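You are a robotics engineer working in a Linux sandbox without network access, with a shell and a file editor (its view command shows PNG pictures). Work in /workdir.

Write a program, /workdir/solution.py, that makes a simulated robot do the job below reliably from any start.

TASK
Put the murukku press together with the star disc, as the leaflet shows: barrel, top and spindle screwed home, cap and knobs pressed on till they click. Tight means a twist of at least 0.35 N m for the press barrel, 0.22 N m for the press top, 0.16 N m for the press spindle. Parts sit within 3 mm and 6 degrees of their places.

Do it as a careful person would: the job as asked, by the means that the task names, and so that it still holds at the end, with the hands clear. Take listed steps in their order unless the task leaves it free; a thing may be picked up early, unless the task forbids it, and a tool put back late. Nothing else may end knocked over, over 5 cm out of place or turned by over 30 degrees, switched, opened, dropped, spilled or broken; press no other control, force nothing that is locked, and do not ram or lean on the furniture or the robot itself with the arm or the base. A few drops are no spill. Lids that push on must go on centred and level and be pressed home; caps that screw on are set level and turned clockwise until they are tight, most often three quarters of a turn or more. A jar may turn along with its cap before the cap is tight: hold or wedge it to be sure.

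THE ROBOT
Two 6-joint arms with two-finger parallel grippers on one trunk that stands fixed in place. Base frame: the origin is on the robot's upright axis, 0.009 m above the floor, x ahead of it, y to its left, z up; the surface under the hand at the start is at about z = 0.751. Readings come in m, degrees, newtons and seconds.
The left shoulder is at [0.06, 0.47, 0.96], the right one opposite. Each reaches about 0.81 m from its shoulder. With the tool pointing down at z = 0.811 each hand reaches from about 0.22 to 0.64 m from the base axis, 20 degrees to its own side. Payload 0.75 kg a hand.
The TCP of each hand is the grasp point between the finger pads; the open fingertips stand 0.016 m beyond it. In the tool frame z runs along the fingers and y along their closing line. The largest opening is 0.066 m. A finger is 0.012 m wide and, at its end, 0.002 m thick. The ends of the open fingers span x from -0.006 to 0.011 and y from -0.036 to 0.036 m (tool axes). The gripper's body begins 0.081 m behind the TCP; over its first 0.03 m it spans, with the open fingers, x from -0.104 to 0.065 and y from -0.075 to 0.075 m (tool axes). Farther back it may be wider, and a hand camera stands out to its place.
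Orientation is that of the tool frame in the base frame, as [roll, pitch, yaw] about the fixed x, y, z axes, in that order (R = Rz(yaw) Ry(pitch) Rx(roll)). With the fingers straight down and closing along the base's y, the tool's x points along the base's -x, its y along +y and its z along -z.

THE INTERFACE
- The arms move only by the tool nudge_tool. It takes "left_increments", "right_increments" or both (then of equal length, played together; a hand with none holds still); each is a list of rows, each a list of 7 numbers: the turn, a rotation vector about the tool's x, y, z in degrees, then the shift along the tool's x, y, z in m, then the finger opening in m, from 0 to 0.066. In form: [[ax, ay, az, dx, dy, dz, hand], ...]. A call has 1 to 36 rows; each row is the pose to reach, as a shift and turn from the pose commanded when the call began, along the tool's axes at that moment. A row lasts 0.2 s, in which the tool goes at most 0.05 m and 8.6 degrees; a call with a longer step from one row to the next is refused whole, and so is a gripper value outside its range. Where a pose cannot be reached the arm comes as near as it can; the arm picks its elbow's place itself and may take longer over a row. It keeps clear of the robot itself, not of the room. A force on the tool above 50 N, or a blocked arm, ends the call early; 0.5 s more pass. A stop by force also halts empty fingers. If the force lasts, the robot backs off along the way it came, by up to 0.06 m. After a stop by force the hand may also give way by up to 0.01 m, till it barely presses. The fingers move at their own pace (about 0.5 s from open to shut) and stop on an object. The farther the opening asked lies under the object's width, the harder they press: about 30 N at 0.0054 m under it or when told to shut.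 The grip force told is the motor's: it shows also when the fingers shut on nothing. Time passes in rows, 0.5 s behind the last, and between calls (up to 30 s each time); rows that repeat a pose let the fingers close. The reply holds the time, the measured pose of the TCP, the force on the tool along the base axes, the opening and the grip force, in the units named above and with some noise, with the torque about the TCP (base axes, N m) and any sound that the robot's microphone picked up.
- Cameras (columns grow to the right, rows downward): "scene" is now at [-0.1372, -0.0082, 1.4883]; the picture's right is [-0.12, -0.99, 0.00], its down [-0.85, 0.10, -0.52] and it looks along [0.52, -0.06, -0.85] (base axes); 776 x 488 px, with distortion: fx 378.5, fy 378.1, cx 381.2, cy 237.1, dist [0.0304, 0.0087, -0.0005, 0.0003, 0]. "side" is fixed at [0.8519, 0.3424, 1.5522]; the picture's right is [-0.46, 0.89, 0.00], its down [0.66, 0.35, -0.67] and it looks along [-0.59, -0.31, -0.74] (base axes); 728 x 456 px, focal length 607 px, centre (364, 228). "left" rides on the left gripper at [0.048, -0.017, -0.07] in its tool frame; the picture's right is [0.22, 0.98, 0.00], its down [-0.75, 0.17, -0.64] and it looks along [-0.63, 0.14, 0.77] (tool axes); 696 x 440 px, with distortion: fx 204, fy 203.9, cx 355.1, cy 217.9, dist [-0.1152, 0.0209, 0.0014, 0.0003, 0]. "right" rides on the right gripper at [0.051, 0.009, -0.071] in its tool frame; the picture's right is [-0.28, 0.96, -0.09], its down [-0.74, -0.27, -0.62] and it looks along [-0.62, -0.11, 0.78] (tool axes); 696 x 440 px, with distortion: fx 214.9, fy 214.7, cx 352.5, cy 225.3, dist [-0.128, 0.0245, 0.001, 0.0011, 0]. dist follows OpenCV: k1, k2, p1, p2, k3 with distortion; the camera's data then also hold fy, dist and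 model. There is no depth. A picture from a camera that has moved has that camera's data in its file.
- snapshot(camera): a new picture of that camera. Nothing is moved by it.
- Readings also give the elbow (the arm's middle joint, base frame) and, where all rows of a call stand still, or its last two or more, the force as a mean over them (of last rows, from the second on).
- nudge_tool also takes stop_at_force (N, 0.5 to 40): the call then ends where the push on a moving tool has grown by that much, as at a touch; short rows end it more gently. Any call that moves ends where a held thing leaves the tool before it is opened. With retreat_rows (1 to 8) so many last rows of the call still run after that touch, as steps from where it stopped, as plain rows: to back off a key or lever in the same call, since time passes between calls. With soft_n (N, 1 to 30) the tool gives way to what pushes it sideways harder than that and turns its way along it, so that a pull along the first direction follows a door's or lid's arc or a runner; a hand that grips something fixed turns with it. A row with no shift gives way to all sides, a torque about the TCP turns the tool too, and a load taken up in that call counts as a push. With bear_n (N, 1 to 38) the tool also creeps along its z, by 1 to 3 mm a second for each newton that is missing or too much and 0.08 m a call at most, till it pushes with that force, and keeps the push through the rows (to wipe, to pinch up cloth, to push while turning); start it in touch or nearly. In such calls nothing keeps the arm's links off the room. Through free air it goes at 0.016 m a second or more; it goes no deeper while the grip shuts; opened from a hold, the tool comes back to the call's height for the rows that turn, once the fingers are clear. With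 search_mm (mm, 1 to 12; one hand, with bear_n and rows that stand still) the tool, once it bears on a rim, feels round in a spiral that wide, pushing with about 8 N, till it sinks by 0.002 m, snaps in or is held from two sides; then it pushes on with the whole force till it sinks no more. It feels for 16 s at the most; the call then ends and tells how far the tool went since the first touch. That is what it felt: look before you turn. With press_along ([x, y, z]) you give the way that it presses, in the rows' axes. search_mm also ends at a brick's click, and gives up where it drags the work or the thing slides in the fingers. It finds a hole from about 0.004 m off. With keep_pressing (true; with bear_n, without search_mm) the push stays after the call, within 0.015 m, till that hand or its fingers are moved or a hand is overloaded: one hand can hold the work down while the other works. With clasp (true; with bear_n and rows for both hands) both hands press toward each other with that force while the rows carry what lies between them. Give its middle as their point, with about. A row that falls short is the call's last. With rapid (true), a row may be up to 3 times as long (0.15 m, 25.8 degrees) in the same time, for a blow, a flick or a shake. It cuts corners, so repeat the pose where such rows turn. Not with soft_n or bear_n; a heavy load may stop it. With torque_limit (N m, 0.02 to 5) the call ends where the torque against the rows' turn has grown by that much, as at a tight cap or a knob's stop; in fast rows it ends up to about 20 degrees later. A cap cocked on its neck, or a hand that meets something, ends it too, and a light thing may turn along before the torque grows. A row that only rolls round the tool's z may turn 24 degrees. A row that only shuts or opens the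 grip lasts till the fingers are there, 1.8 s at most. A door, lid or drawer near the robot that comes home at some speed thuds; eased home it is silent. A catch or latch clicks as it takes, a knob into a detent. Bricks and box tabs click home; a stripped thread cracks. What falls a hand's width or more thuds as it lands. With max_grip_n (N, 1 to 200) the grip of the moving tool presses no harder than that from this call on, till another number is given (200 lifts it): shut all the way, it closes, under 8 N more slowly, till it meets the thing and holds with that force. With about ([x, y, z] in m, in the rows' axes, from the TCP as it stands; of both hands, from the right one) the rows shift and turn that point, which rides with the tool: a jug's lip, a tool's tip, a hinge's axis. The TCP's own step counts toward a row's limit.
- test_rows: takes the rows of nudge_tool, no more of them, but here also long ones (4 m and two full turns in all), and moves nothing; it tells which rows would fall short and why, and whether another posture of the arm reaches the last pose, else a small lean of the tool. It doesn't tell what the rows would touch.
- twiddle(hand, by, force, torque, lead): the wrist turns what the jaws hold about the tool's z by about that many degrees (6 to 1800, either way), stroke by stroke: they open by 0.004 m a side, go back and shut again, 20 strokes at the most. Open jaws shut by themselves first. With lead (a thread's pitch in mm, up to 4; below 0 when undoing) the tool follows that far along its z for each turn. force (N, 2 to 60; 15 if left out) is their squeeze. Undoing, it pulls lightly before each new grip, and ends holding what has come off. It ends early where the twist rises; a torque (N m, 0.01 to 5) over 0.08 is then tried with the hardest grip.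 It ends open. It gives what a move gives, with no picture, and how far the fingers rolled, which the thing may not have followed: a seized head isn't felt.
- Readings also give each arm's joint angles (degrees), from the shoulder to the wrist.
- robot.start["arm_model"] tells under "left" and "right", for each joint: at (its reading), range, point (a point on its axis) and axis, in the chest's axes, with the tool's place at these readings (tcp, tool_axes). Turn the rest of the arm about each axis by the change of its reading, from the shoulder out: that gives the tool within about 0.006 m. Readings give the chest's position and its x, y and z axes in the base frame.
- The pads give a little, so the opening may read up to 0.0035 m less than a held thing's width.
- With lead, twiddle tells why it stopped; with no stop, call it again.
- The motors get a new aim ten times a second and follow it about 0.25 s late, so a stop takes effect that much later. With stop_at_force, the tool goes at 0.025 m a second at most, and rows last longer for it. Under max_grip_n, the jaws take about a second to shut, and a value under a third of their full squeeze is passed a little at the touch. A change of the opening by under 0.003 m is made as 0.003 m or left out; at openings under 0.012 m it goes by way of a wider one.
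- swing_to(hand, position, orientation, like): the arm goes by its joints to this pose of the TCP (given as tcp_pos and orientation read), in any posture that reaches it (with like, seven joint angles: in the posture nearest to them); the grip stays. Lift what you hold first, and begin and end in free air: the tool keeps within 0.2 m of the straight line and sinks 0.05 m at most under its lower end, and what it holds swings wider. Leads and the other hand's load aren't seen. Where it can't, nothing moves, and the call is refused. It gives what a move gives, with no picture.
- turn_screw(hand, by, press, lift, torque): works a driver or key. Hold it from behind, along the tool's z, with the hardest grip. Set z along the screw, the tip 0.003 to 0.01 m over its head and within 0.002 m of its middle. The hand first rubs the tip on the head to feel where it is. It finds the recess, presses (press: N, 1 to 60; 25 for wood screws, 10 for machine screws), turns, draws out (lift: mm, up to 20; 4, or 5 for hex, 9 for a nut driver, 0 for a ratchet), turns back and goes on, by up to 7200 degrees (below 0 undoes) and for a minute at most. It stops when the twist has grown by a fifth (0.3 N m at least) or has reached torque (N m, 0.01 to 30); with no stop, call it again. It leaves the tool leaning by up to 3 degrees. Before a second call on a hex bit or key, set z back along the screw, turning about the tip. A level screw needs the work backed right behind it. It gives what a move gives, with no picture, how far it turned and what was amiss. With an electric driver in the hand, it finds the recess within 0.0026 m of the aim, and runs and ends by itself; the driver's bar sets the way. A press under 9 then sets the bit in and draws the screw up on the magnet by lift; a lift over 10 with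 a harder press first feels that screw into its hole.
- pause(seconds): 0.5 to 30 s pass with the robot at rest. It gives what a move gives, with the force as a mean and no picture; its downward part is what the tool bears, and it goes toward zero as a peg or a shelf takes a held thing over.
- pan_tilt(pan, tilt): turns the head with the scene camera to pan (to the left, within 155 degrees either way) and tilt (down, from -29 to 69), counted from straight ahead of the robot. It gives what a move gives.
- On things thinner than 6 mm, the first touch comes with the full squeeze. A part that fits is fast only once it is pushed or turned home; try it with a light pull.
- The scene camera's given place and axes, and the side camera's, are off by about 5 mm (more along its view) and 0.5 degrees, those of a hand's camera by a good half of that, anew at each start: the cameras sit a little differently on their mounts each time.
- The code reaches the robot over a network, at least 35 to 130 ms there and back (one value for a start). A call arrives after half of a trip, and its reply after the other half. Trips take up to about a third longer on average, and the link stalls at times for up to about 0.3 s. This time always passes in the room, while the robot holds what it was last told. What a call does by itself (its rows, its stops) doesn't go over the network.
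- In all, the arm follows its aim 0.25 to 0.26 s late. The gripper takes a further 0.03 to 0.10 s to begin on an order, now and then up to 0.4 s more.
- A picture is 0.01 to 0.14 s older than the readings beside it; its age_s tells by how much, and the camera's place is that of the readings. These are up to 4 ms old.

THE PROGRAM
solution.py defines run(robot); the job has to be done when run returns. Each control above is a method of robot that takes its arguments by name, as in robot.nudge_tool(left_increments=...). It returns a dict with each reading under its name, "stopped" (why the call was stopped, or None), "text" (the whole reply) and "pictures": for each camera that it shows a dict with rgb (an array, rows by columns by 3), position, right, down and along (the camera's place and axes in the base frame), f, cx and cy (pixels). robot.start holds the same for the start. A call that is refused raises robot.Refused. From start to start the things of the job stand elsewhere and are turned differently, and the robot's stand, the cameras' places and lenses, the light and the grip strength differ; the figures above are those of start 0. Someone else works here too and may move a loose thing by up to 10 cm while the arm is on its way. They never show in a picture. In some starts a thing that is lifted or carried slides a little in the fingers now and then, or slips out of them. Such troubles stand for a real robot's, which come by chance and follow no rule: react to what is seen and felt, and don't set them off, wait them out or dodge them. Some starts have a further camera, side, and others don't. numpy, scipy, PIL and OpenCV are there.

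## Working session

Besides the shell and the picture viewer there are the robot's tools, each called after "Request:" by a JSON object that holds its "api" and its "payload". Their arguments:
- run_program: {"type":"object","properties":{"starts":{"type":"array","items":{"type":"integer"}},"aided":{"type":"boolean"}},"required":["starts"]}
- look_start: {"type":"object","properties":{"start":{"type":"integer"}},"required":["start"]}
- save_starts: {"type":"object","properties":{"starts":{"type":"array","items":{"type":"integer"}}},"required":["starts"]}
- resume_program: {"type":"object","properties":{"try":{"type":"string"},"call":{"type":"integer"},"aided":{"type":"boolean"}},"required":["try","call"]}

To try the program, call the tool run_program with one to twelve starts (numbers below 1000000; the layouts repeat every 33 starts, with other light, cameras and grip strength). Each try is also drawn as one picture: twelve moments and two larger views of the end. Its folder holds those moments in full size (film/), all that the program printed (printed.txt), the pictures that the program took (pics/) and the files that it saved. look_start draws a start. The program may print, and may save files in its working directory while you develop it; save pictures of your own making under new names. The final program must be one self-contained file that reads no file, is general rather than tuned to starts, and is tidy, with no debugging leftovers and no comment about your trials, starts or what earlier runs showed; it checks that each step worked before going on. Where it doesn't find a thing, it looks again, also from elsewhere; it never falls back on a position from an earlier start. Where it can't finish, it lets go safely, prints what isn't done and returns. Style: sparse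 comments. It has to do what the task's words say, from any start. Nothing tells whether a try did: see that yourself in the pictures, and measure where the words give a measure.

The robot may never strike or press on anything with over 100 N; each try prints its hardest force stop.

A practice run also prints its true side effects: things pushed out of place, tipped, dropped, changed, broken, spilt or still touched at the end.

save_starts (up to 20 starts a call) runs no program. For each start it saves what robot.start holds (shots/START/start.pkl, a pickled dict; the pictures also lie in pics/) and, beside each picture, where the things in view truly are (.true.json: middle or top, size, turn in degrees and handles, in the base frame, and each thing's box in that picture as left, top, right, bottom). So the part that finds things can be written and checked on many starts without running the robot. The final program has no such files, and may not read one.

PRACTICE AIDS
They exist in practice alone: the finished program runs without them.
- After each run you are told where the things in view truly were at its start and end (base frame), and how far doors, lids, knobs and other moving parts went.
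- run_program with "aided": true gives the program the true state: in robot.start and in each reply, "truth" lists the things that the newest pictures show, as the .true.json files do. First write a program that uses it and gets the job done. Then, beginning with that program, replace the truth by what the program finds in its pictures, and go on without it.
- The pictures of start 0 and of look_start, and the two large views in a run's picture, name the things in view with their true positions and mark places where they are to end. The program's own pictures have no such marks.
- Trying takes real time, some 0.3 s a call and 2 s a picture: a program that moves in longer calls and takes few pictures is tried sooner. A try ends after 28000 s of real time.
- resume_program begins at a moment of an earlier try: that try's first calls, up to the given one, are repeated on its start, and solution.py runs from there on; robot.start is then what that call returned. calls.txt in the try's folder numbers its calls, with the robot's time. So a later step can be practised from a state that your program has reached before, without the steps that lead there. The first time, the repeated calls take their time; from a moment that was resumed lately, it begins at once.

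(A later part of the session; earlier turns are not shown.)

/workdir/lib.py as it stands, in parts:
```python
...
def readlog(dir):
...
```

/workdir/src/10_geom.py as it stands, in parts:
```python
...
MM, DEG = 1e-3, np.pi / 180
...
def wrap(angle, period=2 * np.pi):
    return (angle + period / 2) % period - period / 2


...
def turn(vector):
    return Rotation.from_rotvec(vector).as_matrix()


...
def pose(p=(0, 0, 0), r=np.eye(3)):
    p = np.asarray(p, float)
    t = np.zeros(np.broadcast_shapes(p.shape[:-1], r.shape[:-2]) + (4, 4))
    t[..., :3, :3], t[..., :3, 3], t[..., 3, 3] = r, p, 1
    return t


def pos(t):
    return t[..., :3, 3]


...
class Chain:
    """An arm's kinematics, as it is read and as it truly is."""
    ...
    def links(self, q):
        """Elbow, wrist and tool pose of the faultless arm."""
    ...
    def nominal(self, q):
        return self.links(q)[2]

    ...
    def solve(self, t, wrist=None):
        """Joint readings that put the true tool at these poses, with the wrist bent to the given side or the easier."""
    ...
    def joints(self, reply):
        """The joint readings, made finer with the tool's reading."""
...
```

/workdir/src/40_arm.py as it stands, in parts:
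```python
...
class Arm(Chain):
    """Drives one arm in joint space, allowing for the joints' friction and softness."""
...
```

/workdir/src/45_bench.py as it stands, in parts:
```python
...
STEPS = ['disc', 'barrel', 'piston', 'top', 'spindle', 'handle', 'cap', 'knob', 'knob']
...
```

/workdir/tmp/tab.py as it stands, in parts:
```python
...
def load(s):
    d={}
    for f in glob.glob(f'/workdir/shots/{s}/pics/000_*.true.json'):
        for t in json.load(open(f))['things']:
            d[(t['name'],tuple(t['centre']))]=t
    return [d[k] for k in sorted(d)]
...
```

```bash
cd /workdir && ./show 035_start17 'fits\|   at ' | cut -c1-200 | head -70
```

```text
## /workdir/runs/035_start17/out.txt
spindle 0.538
MARK survey 92 clock 118 real 123
==== disc
 grasp 3.45 left (1.2 47.5 3.5) 40 False
 likeliest 0 0.689 0.689 0.127 [-0.2 -0.3 0.1]
 likeliest 0 0.686 0.686 0.152 [ 0. 0.1 -0.1]
 grip -0.138
 watch right 0.13 22 90 15 0.0346 1
 press 0.522 0.522 1 [ 0.2 -0. ] [1. 0.3]
 likeliest 0 0.689 0.689 0.124 [-0.1 -0.7 0.4]
 load 109 [ 0.5 -0.6 29.9] 1.02 T [ 0 -1 67] y47 t0 S [516 -59] y-69
 press 0.507 0.507 1 [-0.1 0.1] [0.8 0.2]
 likeliest 0 0.666 0.666 0.456 [ 0.2 0.1 -0.2]
 load 112 [ 0.6 -0.2 10.3] 0.246 T [ 0 -1 48] y46 t0 S [516 -59] y-69
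 settled True [-0.1 -0.3 7.8]
 press 0.562 0.562 1 [-0.1 -0.1] [1.1 0.4]
 likeliest 0 0.723 0.723 -0.00201 [-0.4 -0.8 -0.5]
 INSPECT 122 0.981 -0.541 0.591 0.723 T [-1 -1 26] y47 t0 S [516 -59] y-69
MARK disc 125 clock 158 real 176
==== barrel
 grasp 2.06 left (48 50 9) 80 False
 likeliest 0 0.548 0.548 0.335 [ 0.1 -0.2 0.2]
 likeliest 0 0.572 0.572 0.334 [-0.2 0.1 0.3]
 grip -0.735
 route -3.07
 watch right 0.13 22 120 15 0.00593 1
 press 0.498 0.498 1 [0. 0.1] [0.2 0.2]
 likeliest 0 0.425 0.425 0.0709 [-0.6 -0.9 -0.4]
 load 146 [-1. 0.8 15.6] 0.56 T [-1 0 88] y130 t1 S [516 -59] y-69
 press 0.489 0.489 1 [-0. -0.1] [0.7 0.1]
 likeliest 0 0.403 0.403 0.19 [ 0.6 0.4 -0.1]
 load 149 [-0.2 2. 0.1] 0.776 T [-1 1 72] y130 t1 S [516 -59] y-69
 settled False [ 0.1 -0.4 3.1]
 down [ 0.2 -0.6 3.6] -0.2
 down [ 0.5 -0.8 4. ] 0.3
 press 0.464 0.464 1 [0.2 0.1] [0.4 0.5]
 likeliest 0 0.412 0.412 0.19 [-0. 0.3 -0.2]
 load 163 [ 0.5 -0.7 3.8] 0.33 T [ 0 -1 76] y128 t1 S [516 -59] y-69
 press 0.457 0.457 1 [ 0.1 -0.3] [0.2 0.3]
 likeliest 0 0.446 0.446 0.219 [-0.1 -0.5 0.4]
 load 167 [-0.3 -1.4 10.4] 1.62 T [-1 -1 83] y128 t1 S [516 -59] y-69
 settled False [0.3 0.2 0.6]
 down [-0.5 -0.6 0.4] -8
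 down [-0.5 -0.6 0.6] -8.9
 press 0.447 0.447 1 [-0.1 0. ] [1. 0.2]
 likeliest 0 0.405 0.405 0.186 [ 0.1 -0.4 -0.2]
 load 181 [-0.8 -0.7 0.4] 1.18 T [-1 -1 73] y126 t1 S [516 -59] y-69
 press 0.454 0.454 1 [-0. -0.1] [1.1 0.3]
 likeliest 0 0.386 0.386 0.19 [ 0.1 0.2 -0.3]
 load 185 [-1.2 -0.4 6.3] 0.577 T [-2 -1 79] y126 t0 S [516 -59] y-69
 settled True [ 0.9 -0.1 1.8]
 down [0.7 0.1 0.4] 0
 down [ 0.6 0.3 -0.6] 1.5
 down [ 1.5 -0.1 -0.6] 2.1
 down [ 1.5 -0.1 -0.6] 4.1
 press 0.468 0.468 1 [ 0.2 -0.1] [0.7 0.2]
 likeliest 0 0.397 0.397 0.187 [-0.3 -0.1 0.3]
 load 194 [ 1. -0.1 -0.3] 0.805 T [ 0 0 72] y124 t2 S [516 -60] y-69
 press 0.467 0.467 1 [-0.1 -0.1] [0.3 0.1]
 likeliest 0 0.439 0.439 0.201 [-0.4 0.4 -0.1]
 load 198 [0.3 1.8 1.1] 0.473 T [ 0 2 73] y124 t1 S [516 -60] y-69
 settled False [-0.1 1.4 2.2]
 down [ 0.3 -0.9 4. ] 0.6
 down [-0.6 -0.1 1.6] -0.4
 down [1. 1.5 1.6] 0.5
 down [-0.5 -0.6 2.2] 1.2
 press 0.457 0.457 1 [0.1 0. ] [1. 0.2]
 likeliest 0 0.413 0.413 0.178 [ 0.4 -0.4 -0.2]
 load 214 [-0.3 -0.8 2. ] 1.15 T [ 0 -1 74] y123 t1 S [516 -60] y-69
```

```bash
cd /workdir && ./show 035_start0 'likeliest\|   at \|   grip\|watch\|fits\|down\|settled' | cut -c1-220 | head -110
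```

```text
## /workdir/runs/035_start0/out.txt
spindle 0.523
MARK survey 92 clock 116 real 125
==== disc
 grasp 1.44 left (1.2 47.5 3.5) 10 False
 press 0.596 0.596 1 [0. 0.5] [0.3 0.2]
 load 110 [-1. 0.1 29. ] 1.69 T [-1 1 69] y149 t1 S [413 -30] y-84
 press 0.566 0.566 1 [-0. -0.1] [0.5 0.2]
 load 113 [-0.2 1.4 11.7] 1.46 T [ 0 2 51] y148 t1 S [413 -30] y-84
 press 0.606 0.606 1 [0. 0.1] [0.1 0.3]
 load 126 [-0.4 -0.8 8.6] 0.251 T [ 0 -1 47] y149 t0 S [413 -30] y-84
 press 0.649 0.649 1 [0. 0.1] [0.4 0.3]
 INSPECT 142 0.837 -0.509 1.29 0.686 T [ 1 -1 27] y148 t0 S [413 -30] y-84
MARK disc 146 clock 175 real 208
==== barrel
 grasp 0.16 left (48 50 9) 40 False
 press 0.514 0.514 1 [ 0. -0.1] [0.9 0.2]
 load 164 [-1.4 2.7 12.8] 1.42 T [-1 3 88] y-85 t2 S [413 -30] y-84
 press 0.534 0.534 1 [ 0.1 -0.4] [0.7 0.3]
 load 167 [-2.7 2. -0.2] 0.925 T [-3 2 76] y-84 t1 S [413 -30] y-84
 press 0.555 0.555 1 [-0.7 0.9] [0.4 0.6]
 load 179 [-0. 0.2 -4.6] 0.0825 T [ 0 0 71] y-85 t0 S [412 -29] y-84
 press 0.596 0.596 1 [0.2 0.4] [0.8 0.2]
 INSPECT 185 0.129 4.87 0.261 0.456 T [ 0 0 71] y-85 t0 S [412 -29] y-84
 strokes right 330 0
TROUBLE 194 the fingers did not close on it T [ 0 0 71] y-71 t0 S [446 58] y-71
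 press -0.0191 0.018 49 [ 8.7 -12.8] [0.2 0.5]
 INSPECT 209 0.581 5.29 1.75 -0.0112 T [ 0 0 71] y-71 t0 S [446 58] y-71
barrel 0.295
spindle 0.542
barrel 0.322
TROUBLE 360 it is not to be seen T [ 0 0 71] y-71 t0 S [446 58] y-71
barrel 0.293
spindle 0.489
barrel 0.306
TROUBLE 514 it is not to be seen T [ 0 0 71] y-71 t0 S [446 58] y-71
barrel 0.3
barrel 0.285
TROUBLE 669 it is not to be seen T [ 0 0 71] y-71 t0 S [446 58] y-71
barrel 0.283
barrel 0.252
TROUBLE 823 it is not to be seen T [ 0 0 71] y-71 t0 S [446 58] y-71
barrel 0.284
barrel 0.27
spindle 0.549
TROUBLE 977 it is not to be seen T [ 0 0 71] y-71 t0 S [446 58] y-71
 self.fetch() File "solution.py", line 1691, in fetch raise Trouble('it is not to be seen') <run_path>.Trouble: it is not to be seen 
```

```bash
cd /workdir && cat tmp/calls.py; ./py tmp/calls.py 035_start0 180 196 right; ./py tmp/calls.py 035_start0 184 192 left; ./show 035_start17 'fits\|   at \|likeliest\|   press' | cut -c1-200 | sed -n '38,90p'
```

```text
from lib import *
d,a,b,h=sys.argv[1:5]; import glob
for n,name,kw,r in readlog(glob.glob('runs/%s*'%d)[0]):
    if int(a)<=n<=int(b) and h+'_tcp_pos' in r:
        k=kw.get(h+'_increments'); print(n,name[:5],len(k) if k else '',np.round(np.array(r[h+'_tcp_pos'])/MM,1),r[h+'_orientation'],'F',r[h+'_wrist_force'],r[h+'_wrist_torque'][2],'o %.1f'%(r[h+'_opening']/MM),(r['stopped'] or '')[11:60],r.get('heard',''))
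180 nudge  [ 413.3 -110.   839.6] [106.8, -29.6, 169.0] F [3.0, 0.7, 1.9] 0.16 o 66.1  
181 nudge  [ 413.3 -110.   839.6] [106.8, -29.6, 169.0] F [3.1, -0.3, 3.2] 0.19 o 66.1  
182 swing  [ 413.3 -110.   839.6] [106.8, -29.6, 169.0] F [3.1, 0.3, 2.3] 0.2 o 66.1  
183 pause  [ 413.3 -110.   839.6] [106.8, -29.6, 169.0] F [2.6, 0.2, 3.3] 0.19 o 66.1  
186 swing  [ 300.  -499.8 1079.1] [179.8, -0.2, -179.8] F [1.6, -0.1, -5.6] 0.0 o 66.1  
187 swing  [ 299.9 -500.6 1079.5] [-180.0, -0.1, 179.9] F [2.1, -0.5, -4.7] 0.0 o 66.1  
188 nudge 2 [ 299.9 -500.6 1079.5] [-180.0, -0.1, 179.9] F [1.7, 0.1, -4.2] 0.03 o 66.1  
189 swing  [407.4 -25.7 925.8] [-179.3, -1.0, 33.4] F [-11.3, -15.2, -1.9] -0.02 o 66.1  
190 nudge 9 [408.3 -26.9 858.4] [-179.1, -1.0, 33.4] F [1.3, 2.4, 3.9] -0.01 o 66.1  
191 nudge 2 [408.3 -26.9 858.4] [-179.1, -1.0, 33.4] F [2.1, 2.6, 3.5] 0.02 o 66.1  
192 nudge 2 [408.3 -26.9 858.4] [-179.1, -1.0, 33.4] F [2.6, 3.9, 3.8] 0.02 o 66.1  
193 nudge 2 [407.9 -25.4 858.1] [-178.6, -1.1, 33.4] F [1.9, 3.4, 4.4] -0.02 o 66.1  
194 nudge 2 [407.3 -26.5 855.1] [-178.7, -0.6, 33.4] F [-0.3, 0.4, 3.2] -0.01 o 0.0  
195 nudge  [407.3 -26.5 855.1] [-178.7, -0.6, 33.4] F [-1.6, -0.7, 2.7] -0.01 o 0.0  
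196 nudge  [407.3 -26.5 855.1] [-178.7, -0.6, 33.4] F [-0.8, -1.0, 2.6] -0.04 o 0.0  
186 swing  [417.4 -16.3 914.6] [-179.4, 38.6, 159.2] F [1.3, -4.0, 3.7] 0.13 o 61.0  
187 swing  [ 300.5  499.7 1081.1] [179.9, 0.6, 179.9] F [7.5, 0.1, 4.6] 0.01 o 61.0  
188 nudge  [ 299.   499.6 1081.2] [179.9, 0.3, 179.9] F [5.2, 0.3, 2.1] 0.03 o 61.0  
189 swing  [ 299.   499.7 1081.2] [179.9, 0.3, 179.9] F [5.5, 0.0, 3.2] 0.0 o 61.0  
190 nudge  [ 299.   499.7 1081.2] [179.9, 0.3, 179.9] F [5.3, 0.2, 2.9] 0.02 o 61.0  
191 nudge  [ 299.   499.7 1081.2] [179.9, 0.3, 179.9] F [4.5, 1.1, 4.3] 0.0 o 61.0  
192 nudge  [ 299.   499.7 1081.2] [179.9, 0.3, 179.9] F [7.2, 0.0, 2.6] 0.0 o 61.0  
 down [ 0.3 -0.9 4. ] 0.6
 down [-0.6 -0.1 1.6] -0.4
 down [1. 1.5 1.6] 0.5
 down [-0.5 -0.6 2.2] 1.2
 load 214 [-0.3 -0.8 2. ] 1.15 T [ 0 -1 74] y123 t1 S [516 -60] y-69
 load 218 [ 0.9 -1.9 10.3] 0.963 T [ 0 -1 83] y123 t1 S [516 -60] y-69
 settled False [-2. -0.9 1.2]
 down [-1.7 -2.1 0.7] 0.9
 down [-0.3 -1.1 0.6] 1.8
 down [ 0.6 -1.5 0. ] 2.3
 down [ 0.7 -1.5 0. ] 1.7
 down [ 0.9 -2.1 0.1] 3.6
 load 235 [ 1. -2.4 0.2] 0.375 T [ 1 -2 73] y121 t0 S [516 -60] y-69
 load 239 [-0.8 0.4 1.4] 0.378 T [-1 0 74] y121 t1 S [516 -60] y-69
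 settled True [0.7 1.4 2. ]
 down [0.5 1.1 2.6] 0
 down [0.5 1.1 2.6] -0.1
 load 252 [0.7 1.3 2.7] 1.02 T [ 0 2 75] y120 t1 S [516 -60] y-69
 load 256 [-2.6 -2.4 7.8] 0.238 T [-3 -2 80] y120 t0 S [516 -60] y-69
 settled False [-1.4 -1.1 3.3]
 down [-0.9 -1.5 4.1] 0.6
 down [-2.4 -0.5 0.9] 1.2
 down [-1.3 -0. 0.3] 1.1
 down [-0.9 -0.2 0.4] 3.1
 down [-0.8 -0.2 0.4] 2
 load 273 [-0.8 -0.4 0.6] 0.789 T [-1 0 73] y121 t1 S [516 -60] y-69
 INSPECT 280 2.07 9.28 2.47 0.121 T [ 17 118 -6] y12 t102 S [516 -60] y-69
 strokes right 150 30
TROUBLE 291 the fingers did not close on it T [ 17 118 -6] y12 t102 S [516 -60] y-69
 watch left 0.13 22 -30 55 0.000666 0.963
 watch right 0.155 22 30 55 1.18e-05 1
 INSPECT 307 1.28 8.85 2.42 0.194 T [ 17 118 -6] y12 t102 S [516 -60] y-69
 strokes right 135 24
TROUBLE 316 the fingers did not close on it T [ 17 118 -6] y12 t102 S [516 -60] y-69
 watch left 0.13 22 -30 55 0.000563 0.963
 watch right 0.155 22 30 55 1.33e-05 1
 INSPECT 332 1.24 8.8 2.23 0.19 T [ 17 118 -6] y12 t102 S [516 -60] y-69
 strokes right 135 24
TROUBLE 342 the fingers did not close on it T [ 17 118 -6] y12 t102 S [516 -60] y-69
 watch left 0.13 22 -30 55 0.000642 0.963
 watch right 0.155 22 30 55 7.38e-08 1
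 INSPECT 358 1.35 8.85 1.94 0.185 T [ 17 118 -6] y12 t102 S [516 -60] y-69
 strokes right 135 24
TROUBLE 366 the fingers did not close on it T [ 17 118 -6] y12 t102 S [516 -60] y-69
 watch left 0.13 22 -30 55 0.000737 0.963
 watch right 0.155 22 30 55 2.14e-05 1
 INSPECT 382 1.33 8.89 2.28 0.173 T [ 17 118 -6] y12 t102 S [516 -60] y-69
 strokes right 135 24
TROUBLE 392 the fingers did not close on it T [ 17 118 -6] y12 t102 S [516 -60] y-69
 watch left 0.13 22 -30 55 0.00064 0.963
 watch right 0.155 22 0 55 5.72e-05 1
 INSPECT 408 1.31 9.06 1.58 0.193 T [ 17 118 -6] y12 t102 S [516 -60] y-69
 strokes right 135 24
```

```bash
cd /workdir && cat > tmp/jq.py <<'EOF'
from lib import *
d,a,b,h=sys.argv[1:5]; import glob
for n,name,kw,r in readlog(glob.glob('runs/%s*'%d)[0]):
    if int(a)<=n<=int(b) and h+'_tcp_pos' in r:
        k=kw.get(h+'_increments'); print(n,name[:5],len(k) if k else '',np.round(np.array(r[h+'_tcp_pos'])/MM,1),np.delete(r[h+'_joint angles'],2),'F',r[h+'_wrist_force'], np.round(np.array(k[-1][3:6])/MM,1) if k else '')
EOF
./py tmp/jq.py 035_start17 140 180 left; ./py tmp/jq.py 035_start17 268 278 left
```

```text
140 swing  [517.9 -47.6 906.7] [ 53.4  46.6  79.2  37.6 -28.5 -30.5] F [1.0, -1.2, -0.7] 
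141 nudge  [518.  -47.6 906.3] [ 53.4  46.6  79.2  37.5 -28.6 -30.4] F [1.0, -1.6, 1.6] 
142 swing  [518.  -47.6 906.2] [ 53.4  46.6  79.2  37.5 -28.6 -30.4] F [1.5, -0.9, 0.4] 
143 swing  [518.1 -47.5 906.2] [ 53.3  46.6  79.2  37.5 -28.6 -30.4] F [1.3, -1.3, 0.5] 
144 pause  [518.1 -47.5 906.2] [ 53.3  46.6  79.2  37.5 -28.6 -30.4] F [0.7, -1.6, 1.2] 
147 nudge 4 [518.6 -46.8 890.8] [ 53.3  48.4  79.1  35.9 -30.  -28.6] F [-8.1, 8.7, 0.8] [11.4  0.5  5. ]
150 nudge 2 [518.7 -47.3 887.3] [ 53.2  49.1  79.   34.2 -30.8 -26.8] F [-5.4, 6.3, 0.6] [ 1.6 -0.9  0.3]
151 nudge 2 [519.1 -47.4 887.4] [ 53.1  49.   79.   34.  -30.3 -26.7] F [-0.1, -0.9, -9.5] [-31.5  -1.7  -3.5]
152 nudge 2 [518.9 -47.4 887.6] [ 53.1  48.8  79.   34.4 -29.7 -27.2] F [2.2, -1.5, -8.8] [-2.2 -0.3 -0.1]
153 nudge 2 [518.9 -47.4 887.6] [ 53.   48.7  79.   34.5 -29.3 -27.4] F [2.8, -1.6, -10.4] [-2.1 -0.3 -0.2]
154 nudge 2 [519.  -47.7 888.7] [ 53.   48.7  78.9  34.3 -29.4 -27.4] F [-1.8, 1.8, -8.4] [-3.5  0.5 -0.1]
155 nudge 2 [519.  -47.7 888.8] [ 53.   48.7  78.9  34.3 -29.4 -27.5] F [3.7, -2.7, -9.8] [-1.6 -0.3 -0.1]
156 nudge 2 [518.9 -48.2 890. ] [ 53.   48.7  78.9  33.8 -29.7 -27.1] F [2.8, -4.3, -10.4] [-1.5 -0.3 -0.1]
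157 nudge 2 [519.2 -48.1 890.1] [ 53.   48.7  78.9  33.7 -29.7 -26.5] F [0.9, -2.3, -10.3] [ 1.9 -0.5 -0. ]
158 nudge 2 [519.2 -48.9 893.9] [ 52.9  48.2  78.9  33.3 -29.  -26.5] F [3.4, -6.0, -11.0] [ 0.4 -0.1  0. ]
159 nudge 2 [519.2 -48.9 893.9] [ 52.9  48.2  78.9  33.3 -28.9 -26.5] F [4.4, -6.4, -11.2] [0.  0.1 0.1]
160 nudge 2 [519.1 -49.2 894.4] [ 52.9  48.2  78.9  33.1 -29.1 -26.6] F [-4.3, 5.6, -0.2] [31.3  1.4  3. ]
161 nudge 2 [519.3 -49.3 894.8] [ 52.9  48.2  78.9  33.  -29.2 -26.5] F [-2.1, 3.5, 0.3] [0.9 0.5 0. ]
164 nudge 5 [517.9 -48.  898.3] [ 52.9  47.4  79.5  33.5 -28.6 -27.3] F [6.2, -6.8, -10.8] [-35.   -1.1  -7.4]
165 nudge 3 [518.1 -48.6 901. ] [ 52.9  47.4  79.5  32.5 -29.3 -25.7] F [-4.1, 5.3, 1.2] [29.1  0.9  5. ]
168 nudge 2 [518.  -48.  894.2] [ 52.9  47.7  79.3  34.2 -28.1 -27.7] F [-7.1, 9.1, 0.4] [ 7.3 -0.3  1.4]
169 nudge 2 [518.  -48.  893.8] [ 52.9  47.7  79.3  34.2 -28.1 -27.7] F [-8.9, 9.6, 0.9] [0.5 0.2 0.6]
170 nudge 2 [518.  -48.  893.8] [ 52.9  47.7  79.3  34.2 -28.1 -27.7] F [-8.2, 9.1, 0.1] [0.4 0.1 0.5]
171 nudge 2 [519.5 -48.1 892.4] [ 52.9  48.1  78.6  35.7 -28.  -28.9] F [-6.7, 10.2, 0.5] [0.4 0.1 0.5]
172 nudge 2 [519.5 -48.1 892.4] [ 52.9  48.1  78.6  35.7 -28.  -28.9] F [-7.4, 10.1, 0.8] [-0.1 -0.6  0.1]
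173 nudge 2 [518.7 -49.7 892.2] [ 52.9  48.2  78.6  34.5 -28.  -27.6] F [-8.2, 9.3, 0.6] [-0.  -0.3  0. ]
174 nudge 2 [519.  -50.1 892.1] [ 52.9  48.3  78.4  34.5 -27.9 -27.7] F [-6.6, 8.6, -0.1] [0.8 0.6 0.2]
175 nudge 2 [520.9 -49.  891.8] [ 52.9  48.2  78.   37.  -27.  -30.1] F [1.4, -1.7, -8.7] [-31.8  -0.2  -4.6]
176 nudge 2 [519.3 -48.4 891.2] [ 52.9  48.2  78.7  34.9 -28.2 -28.2] F [8.7, -10.4, -9.4] [ 4.7  1.  -2.7]
177 nudge 2 [519.2 -48.4 891.3] [ 52.9  48.2  78.8  34.8 -28.3 -28.2] F [7.5, -9.8, -9.6] [-0.5 -0.  -0.2]
178 nudge 2 [519.  -49.  891.3] [ 52.6  48.   78.9  32.4 -27.3 -26. ] F [6.6, -9.6, -8.0] [ 4.1 -0.6  1. ]
179 nudge 2 [519.2 -49.1 891.6] [ 52.   47.8  79.2  28.6 -26.6 -23.3] F [8.1, -10.2, -8.9] [0.9 0.7 0.2]
268 nudge 2 [518.2 -48.6 892.8] [ 50.3  47.3  80.6  13.9 -26.2 -11.5] F [0.2, -1.3, 1.2] [ 7.2  0.7 -3.1]
269 nudge 2 [519.1 -47.7 892.1] [ 50.3  47.6  80.6  14.4 -27.  -11.7] F [0.0, 2.3, 1.1] [2.9 0.8 0.5]
270 nudge 2 [519.3 -47.7 892.2] [ 50.3  47.7  80.6  14.3 -27.4 -11.7] F [-2.6, 3.5, 3.1] [ 1.3 -0.3  0.1]
271 nudge 2 [519.4 -47.7 892.2] [ 50.3  47.7  80.6  14.3 -27.5 -11.7] F [-1.5, 2.3, 2.0] [ 1.  -0.   0.1]
274 nudge 5 [519.4 -47.3 894.6] [ 50.3  47.2  80.7  14.7 -26.7 -12. ] F [8.9, -9.8, -11.1] [-42.   -0.7  -6.1]
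275 nudge 2 [520.4 -47.8 906.5] [ 50.3  46.2  80.7  14.9 -26.7 -12.4] F [6.7, -7.0, -6.1] [ 0. -0.  0.]
276 nudge 6 [520.4 -48.2 939.8] [ 50.3  42.7  80.7  16.2 -24.2 -14. ] F [4.7, -6.3, -4.3] [-32.2   0.5  -4.6]
277 swing  [519.7 -48.5 931.1] [ 50.4  43.4  80.7  16.8 -24.  -14.4] F [-1.3, 2.0, 3.6] 
278 pause  [519.6 -48.5 930.3] [ 50.4  43.4  80.7  16.8 -24.  -14.4] F [-1.8, 1.7, 3.4] 
```

```bash
cd /workdir && cat lib.py | head -60; ls runs | tail -22; cat src/20_view.py | sed -n 1,60p
```

```text
import glob as _g, pickle, time, sys, os
for _f in sorted(_g.glob('/workdir/src/[0-9]*.py')): exec(compile(open(_f).read(), _f, 'exec'))
np.set_printoptions(precision=2,suppress=True,linewidth=200)
from tmp.tab import load as truth_of
def readlog(dir):
    L=[]; f=open(dir+'/log.pkl','rb')
    while True:
        try: L.append(pickle.load(f))
        except EOFError: break
    files={c:sorted(_g.glob(f'{dir}/pics/*_{c}.png'),key=lambda x:int(os.path.basename(x).split('_')[0])) for c in('left','right','scene','side')}
    for l in L:
        for c,p in l[3]['pictures'].items(): p['file']=files[c].pop(0) if files[c] else None
    return L
def logviews(L,ch):
    V=[]
    for n,name,kw,r in L:
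        if 'left_joint angles' in r: last=r
        for c,p in r['pictures'].items():
            if name=='start': continue
            k=ch.get(c); v=View(dict(p,rgb=cv2.imread(p['file'])[...,::-1]),k,k and k.joints(last),k and last[c+'_opening']); v.n=n; v.truth=r.get('truth'); v.file=p['file']; V.append(v)
    return V
def mont(ims,c,f='/workdir/tmp/a.png'):
    H=max(i.shape[0] for i in ims);W=max(i.shape[1] for i in ims);n=-(-len(ims)//c); o=np.zeros((n*H,c*W,3),np.uint8)
    for k,i in enumerate(ims): o[k//c*H:k//c*H+i.shape[0],k%c*W:k%c*W+i.shape[1]]=i
    cv2.imwrite(f,o[...,::-1])
def surveyed(dir):
    """calibrated survey views, cached"""
    L=readlog(dir); st=L[0][3]; ch={n:Chain(st,n) for n in('left','right')}
    V=logviews(L,ch); V=V[:29]; f=dir+'/cal.pkl'
    if not os.path.exists(f):
        card=find_card(V[0])[0]; r=calibrate(V,list(ch.values()),card); pickle.dump((card,r,[v.pose for v in V],{n:c.errors for n,c in ch.items()}),open(f,'wb'))
    card,r,P,E=pickle.load(open(f,'rb'))
    for v,p in zip(V,P): v.pose=p
    for n in ch: ch[n].errors=E[n]
    for v in V[1:]: v.mask_fingers()
    return V,ch,card_through(r[0],card),r
NAMES={'press stand':'stand','star disc':'disc','pinhole disc':'disc','ribbon disc':'disc','press piston':'piston','cross handle':'handle','press barrel':'barrel','press top':'top','press spindle':'spindle','spindle cap':'cap','wooden knob':'knob','disc board':'tray','spindle board':'board'}
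def trues(st):
    o={}
    for t in truth_of(st):
        if t['name'] in NAMES: o.setdefault(NAMES[t['name']],[]).append(t)
    return o
NOTES=[]
def note(*a): NOTES.append(a)
def draw(im,proj,things,eye,col=(255,0,0),sp=.001):
    for t in things:
        for u in proj(t.edges(eye(t),sp)[0]).round().astype(int):
            if 0<=u[1]<im.shape[0] and 0<=u[0]<im.shape[1]: im[u[1],u[0]]=col
026_start1
026_start11
026_start12
026_start15
026_start17
026_start3
026_start4
026_start5
026_start6
026_start7
027_start2
027_start5
028_start6
029_start6
030_start6
031_start6
032_start6
033_start6
034_start1
034_start17
035_start0
035_start17


# ---------------------------------------------------------------- pictures

def sample(image, pixels, mode=cv2.INTER_LINEAR):
    """The image at pixels (..., 2); zero outside it."""
    flat = np.asarray(pixels, np.float32).reshape(-1, 2)
    padded = np.zeros((len(flat) // 1024 + 1, 1024, 2), np.float32)
    padded.reshape(-1, 2)[:len(flat)] = flat
    out = cv2.remap(image, padded, None, mode)
    return out.reshape((-1,) + image.shape[2:])[:len(flat)].reshape(pixels.shape[:-1] + image.shape[2:])


def tone_of(rgb):
    return cv2.GaussianBlur(cv2.log(rgb.astype(np.float32) + 40), (0, 0), 0.5)


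def grain_of(tone, faint=0.015):
    """Edge direction as a doubled angle, of length near 1 on a clear edge, and how speckled the picture is."""
    gx, gy = (cv2.Sobel(tone, -1, *d, scale=1 / 8) for d in ((1, 0), (0, 1)))
    xx, xy, yy = (cv2.transform(a * b, np.ones((1, 3)) / 3) for a, b in ((gx, gx), (gx, gy), (gy, gy)))
    c, s, power = xx - yy, 2 * xy, xx + yy
    level = 0.5 * (power + cv2.dilate(power, np.ones((3, 3)))) + faint ** 2
    speckle = cv2.blur(power, (3, 3)) - cv2.magnitude(cv2.blur(c, (3, 3)), cv2.blur(s, (3, 3)))
    return np.array([c / level, s / level, speckle / (speckle + 0.04 ** 2)])


class View:
    """A picture with its camera."""

    def __init__(self, picture, chain=None, q=None, opening=None):
        self.rgb = np.ascontiguousarray(picture['rgb'], np.uint8)
        self.focal = np.array([picture['f'], picture.get('fy', picture['f'])], float)
        self.centre = np.array([picture['cx'], picture['cy']], float) - 0.5
        self.dist = np.array(picture.get('dist', np.zeros(5)), float)
        axes = np.array([picture['right'], picture['down'], picture['along']], float).T
        self.read = self.pose = pose(picture['position'], Rotation.from_matrix(axes).as_matrix())
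        self.chain, self.q, self.opening = chain, q, opening
        self.free = np.ones(self.rgb.shape[:2], np.uint8)
        if chain:
            self.pose = chain.camera(q, self.read, chain.errors)
            self.mask_fingers()

    def mask_fingers(self, *hands):
        """Marks what is hidden by the camera's own fingers, and by those of these hands (pose, opening)."""
        h, w = self.free.shape
        self.free = np.pad(np.ones((h - 6, w - 6), np.uint8), 3)
        rays = self.rays(grid(np.arange(1.5, h, 4), np.arange(1.5, w, 4))[:, ::-1])
        for tool, opening in ((self.chain.tool(self.q), self.opening), *hands):
            for side in (1, -1):
                corners = apply(tool, (FINGER.reshape(-1, 3) + opening / 2 * Y) * [1, side, 1])
                cone = ConvexHull(np.vstack([corners - pos(self.pose), 0 * X]))
                outside = (rays @ cone.equations[abs(cone.equations[:, 3]) < 1e-9, :3].T).max(1)
                self.free &= cv2.resize(outside.reshape(-1, (w + 2) // 4), (w, h)) > 0.014

    def relative(self, frame):
        view = copy(self)
        view.pose = inverse(frame) @ self.pose
        return view
```

```bash
cd /workdir && cat > tmp/fr.py <<'EOF'
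from lib import *
def data(d):
    L=readlog('runs/'+d); st=L[0][3]
    if 'arm_model' not in st: return []
    marks=[(int(l.split()[2]),l.split()[1]) for l in open('runs/%s/out.txt'%d) if l.startswith('MARK')]
    out=[]
    for h in ('left','right'):
        c=Chain(st,h); q=c.joints(st); aim=None; asked=1
        for n,name,kw,r in L[1:]:
            if h+'_joint angles' not in r: continue
            q0,q=q,c.joints(r); last=aim
            if name=='swing_to' and kw['hand']==h: aim=np.delete(kw['like'],2)*c.signs*DEG
            k=kw.get(h+'_increments')
            if k and aim is not None:
                asked=k[-1][6]; aims=[]
                for row in k[-4:]:
                    t=c.nominal(aim)@pose(row[3:6],turn(np.array(row[:3])*DEG))@pose(c.tcp); a=c.solve(t,q[4]); aims.append(q+wrap(a-q))
                aim=aims[-1]
                if not r['stopped']:
                    e,w,t=c.links(q+np.vstack([np.zeros(6),1e-5*np.eye(6)])); H=(.29*e+.467*w+.243*pos(t))[:,2]; load=(H[1:]-H[0])/1e-5; tip=(pos(t)[1:,2]-pos(t)[0,2])/1e-5
                    step=sum(m<n for m,_ in marks)-1; held=asked==0 and r[h+'_opening']>.005
                    out.append(dict(d=d,h=h,n=n,q=q,dq=q-q0,daim=aim-last,e=aim-q,load=load,tip=tip,kind=STEPS[min(step,8)] if held and step>=0 else '',rows=len(k),shut=asked==0))
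            if r['stopped']: aim=None
    return out
if __name__=='__main__':
    D=[]
    for d in sorted(os.listdir('runs')):
        if d>='022' and os.path.exists('runs/%s/out.txt'%d):
            try: D+=data(d)
            except Exception as e: print(d,e)
    pickle.dump(D,open('tmp/fr.pkl','wb'))
    for d in sorted({x['d'] for x in D}):
        S=[x for x in D if x['d']==d and not x['shut']]
        if len(S)<60: continue
        for h in ('left','right'):
          line=[]
          for j in range(6):
            A=np.array([(np.sign(x['dq'][j]),x['load'][j],x['e'][j]) for x in S if x['h']==h and abs(x['dq'][j])>.08*DEG and x['rows']<12 and np.sign(x['dq'][j])==np.sign(x['daim'][j])]).reshape(-1,3)
            g,l,e=A.T; r=(e-Arm.SAG[j]*l-g*(Arm.FRICTION[0][j]+Arm.FRICTION[1][j]*abs(l)))/DEG
            line.append('%5.2f %5.2f'%(np.median(r[g>0]) if (g>0).any() else 9,np.median(r[g<0]) if (g<0).any() else 9))
          print(d,h[0],' | '.join(line))
EOF
./py tmp/fr.py
```

```text
027_start2 l  9.00  9.00 |  9.00  9.00 |  9.00  9.00 |  9.00  9.00 |  9.00  9.00 |  9.00  9.00
027_start2 r -0.11  0.10 | -0.01 -0.03 |  0.06  9.00 |  0.20 -0.02 | -0.10 -0.07 |  0.03 -0.21
027_start5 l  9.00  9.00 |  9.00  9.00 |  9.00  9.00 |  9.00  9.00 |  9.00  9.00 |  9.00  9.00
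027_start5 r -0.07  0.13 | -0.05  0.07 |  0.06  0.42 | -0.02  0.03 | -0.04 -0.02 |  0.01  0.05
032_start6 l -0.01  0.01 | -0.11  0.21 | -0.06  0.08 | -0.04  0.03 | -0.15  0.01 | -0.06 -0.07
032_start6 r  0.03  0.14 |  0.07 -0.09 | -0.14  0.02 | -0.06 -0.05 | -0.05  0.02 |  0.07  0.05
034_start1 l -0.07  0.03 | -0.01  0.07 | -0.01 -0.09 | -0.12 -0.08 |  0.13  0.10 | -0.21 -0.07
034_start1 r -0.01 -0.07 | -0.12 -0.06 |  0.02  0.07 | -0.06  0.13 | -0.01 -0.07 | -0.24  0.11
034_start17 l -0.09  0.04 |  0.04 -0.05 | -0.02  0.03 |  0.04  0.00 | -0.24 -0.04 | -0.14 -0.07
034_start17 r -0.07  0.04 |  0.21 -0.05 | -0.33 -0.47 |  0.02  0.12 |  0.22  0.12 |  0.18  0.06
```

```bash
cd /workdir && cat > tmp/fr2.py <<'EOF'
from lib import *
D=pickle.load(open('tmp/fr.pkl','rb'))
for kind in ['','disc','barrel','piston','top','spindle','handle','cap','knob']:
  for d,h in sorted({(x['d'],x['h']) for x in D}):
    S=[x for x in D if x['d']==d and x['h']==h and x['kind']==kind and x['rows']<9 and (kind or not x['shut'])]
    if kind:
        if not S: continue
        S=[x for x in S if x['n']<S[0]['n']+(140 if d=='035_start17' else 45) and x['rows'] not in (3,4)]
    if len(S)<8 or not kind: continue
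    line=[]
    for j in (1,2,4):
        A=np.array([(np.sign(x['dq'][j]),x['load'][j],x['e'][j],x['tip'][j]) for x in S if abs(x['dq'][j])>.06*DEG and np.sign(x['dq'][j])==np.sign(x['daim'][j])]).reshape(-1,4)
        g,l,e,tip=A.T; r=(e-Arm.SAG[j]*l-g*(Arm.FRICTION[0][j]+Arm.FRICTION[1][j]*abs(l)))/DEG
        line.append('%5.2f %5.2f tip %5.2f 1N=%5.2f'%(np.median(r[g>0]) if (g>0).any() else 9,np.median(r[g<0]) if (g<0).any() else 9,np.median(tip),np.median(tip)/Arm.STIFFNESS[j]/DEG))
    print(kind[:6],d[:3],d[9:],h[0],' | '.join(line))
EOF
./py tmp/fr2.py 2>/dev/null
```

```text
disc 032 6 l -0.38 -0.12 tip -0.56 1N=-0.16 |  0.19  9.00 tip -0.33 1N=-0.08 |  9.00 -0.19 tip -0.03 1N=-0.05
disc 034 17 l  0.01  0.06 tip -0.69 1N=-0.20 | -0.32 -0.26 tip -0.42 1N=-0.11 | -0.00  0.25 tip -0.13 1N=-0.20
disc 035 0 l -0.37  0.26 tip -0.61 1N=-0.17 | -0.11 -0.08 tip -0.33 1N=-0.08 |  0.26  0.11 tip -0.03 1N=-0.05
barrel 024 2 l  0.01  0.08 tip -0.54 1N=-0.16 |  0.09  9.00 tip -0.37 1N=-0.09 |  0.39 -0.04 tip -0.01 1N=-0.01
barrel 028 6 l -0.31 -0.31 tip -0.56 1N=-0.16 | -0.09 -0.10 tip -0.34 1N=-0.09 | -0.05 -0.02 tip -0.01 1N=-0.02
barrel 032 6 l -0.26 -0.21 tip -0.56 1N=-0.16 |  0.18  0.01 tip -0.36 1N=-0.09 | -0.10 -0.13 tip -0.06 1N=-0.10
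barrel 034 1 l -0.11  9.00 tip -0.53 1N=-0.15 | -0.13  9.00 tip -0.33 1N=-0.08 | -0.07 -0.02 tip  0.01 1N= 0.01
barrel 034 17 l -0.27 -0.68 tip -0.68 1N=-0.20 | -0.33  9.00 tip -0.42 1N=-0.11 | -0.11 -0.13 tip -0.09 1N=-0.14
barrel 035 0 l -0.39 -0.75 tip -0.60 1N=-0.17 | -0.29  9.00 tip -0.36 1N=-0.09 |  9.00  0.44 tip -0.05 1N=-0.08
barrel 035 17 l -0.46 -0.87 tip -0.69 1N=-0.20 | -0.35 -0.22 tip -0.43 1N=-0.11 | -0.20 -0.12 tip -0.19 1N=-0.29
piston 032 6 r -0.13 -0.81 tip -0.62 1N=-0.18 |  0.00  9.00 tip -0.41 1N=-0.10 |  9.00  0.01 tip -0.10 1N=-0.15
piston 034 1 l -0.14 -0.09 tip -0.54 1N=-0.16 | -0.02  9.00 tip -0.34 1N=-0.08 |  9.00  0.03 tip -0.04 1N=-0.06
piston 034 17 l -0.11 -0.09 tip -0.70 1N=-0.20 | -0.12  9.00 tip -0.45 1N=-0.11 |  9.00  0.12 tip -0.14 1N=-0.22
top 032 6 r  9.00 -0.51 tip -0.62 1N=-0.18 |  0.03  9.00 tip -0.41 1N=-0.10 |  9.00 -0.09 tip -0.11 1N=-0.17
top 034 1 l -0.21 -0.56 tip -0.54 1N=-0.15 |  0.06  9.00 tip -0.36 1N=-0.09 |  9.00 -0.08 tip -0.07 1N=-0.11
top 034 17 l -0.20  9.00 tip -0.69 1N=-0.20 | -0.06  0.36 tip -0.44 1N=-0.11 | -0.33  0.04 tip -0.11 1N=-0.18
spindl 034 1 r -0.25 -0.17 tip -0.63 1N=-0.18 | -0.12  0.81 tip -0.41 1N=-0.10 |  9.00  0.02 tip -0.09 1N=-0.15
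spindl 034 17 r -0.07 -0.13 tip -0.57 1N=-0.16 | -0.14  9.00 tip -0.37 1N=-0.09 | -0.02 -0.28 tip -0.18 1N=-0.27
handle 034 1 r -0.16  0.00 tip -0.62 1N=-0.18 |  0.31  9.00 tip -0.41 1N=-0.10 |  9.00 -0.44 tip -0.06 1N=-0.09
cap 034 1 r  9.00  0.02 tip -0.63 1N=-0.18 |  0.39  9.00 tip -0.42 1N=-0.11 |  9.00 -0.19 tip -0.12 1N=-0.19
knob 034 1 r -0.17  0.18 tip -0.68 1N=-0.19 |  0.31  0.29 tip -0.45 1N=-0.11 | -0.24 -0.07 tip -0.14 1N=-0.22
```

```bash
cd /workdir && for d in runs/02[89]* runs/03*; do awk '/====/{k=$2} /INSPECT/{printf "%s:%s ", substr(k,1,3), $6}' $d/out.txt; echo; done; for d in runs/034* runs/035*; do awk '/====/{k=$2} /   press/{printf "%s:%.2f ", substr(k,1,1), $3}' $d/out.txt | tr ' ' '\n' | sort | awk -F: '{if(!($1 in a)){a[$1]=$2}; b[$1]=$2} END{for(k in a) printf "%s %s-%s  ", k, a[k], b[k]; print ""}'; done
```

```text
dis:0.715 bar:0.423 bar:0.552 
bar:0.43 bar:0.537 bar:0.53 
:0.537 
:0.536 
bar:0.406 bar:0.533 pis:0.556 top:0.53 top:0.535 spi:0.425 spi:0.151 han:0.455 

dis:0.744 bar:0.471 bar:0.547 pis:0.494 top:0.512 top:0.179 top:0.507 top:0.485 spi:0.364 spi:0.397 han:0.442 han:0.433 cap:0.593 kno:0.586 kno:0.544 
dis:0.722 bar:0.412 bar:0.375 bar:0.369 bar:0.507 pis:0.604 top:0.495 top:0.45 top:0.471 top:0.529 
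dis:0.686 bar:0.456 bar:-0.0112 
dis:0.723 bar:0.121 bar:0.194 bar:0.19 bar:0.185 bar:0.173 bar:0.193 
h 0.34-0.37  k 0.27-0.39  b 0.52-0.62  p 0.42-0.47  c 0.41-0.41  d 0.46-0.53  s 0.46-0.54  t 0.25-0.60  
b 0.41-0.57  p 0.49-0.55  d 0.47-0.58  s 0.38-0.45  t 0.44-0.59  
b 0.02-0.60  d 0.57-0.65  
b 0.44-0.56  d 0.51-0.56  
```

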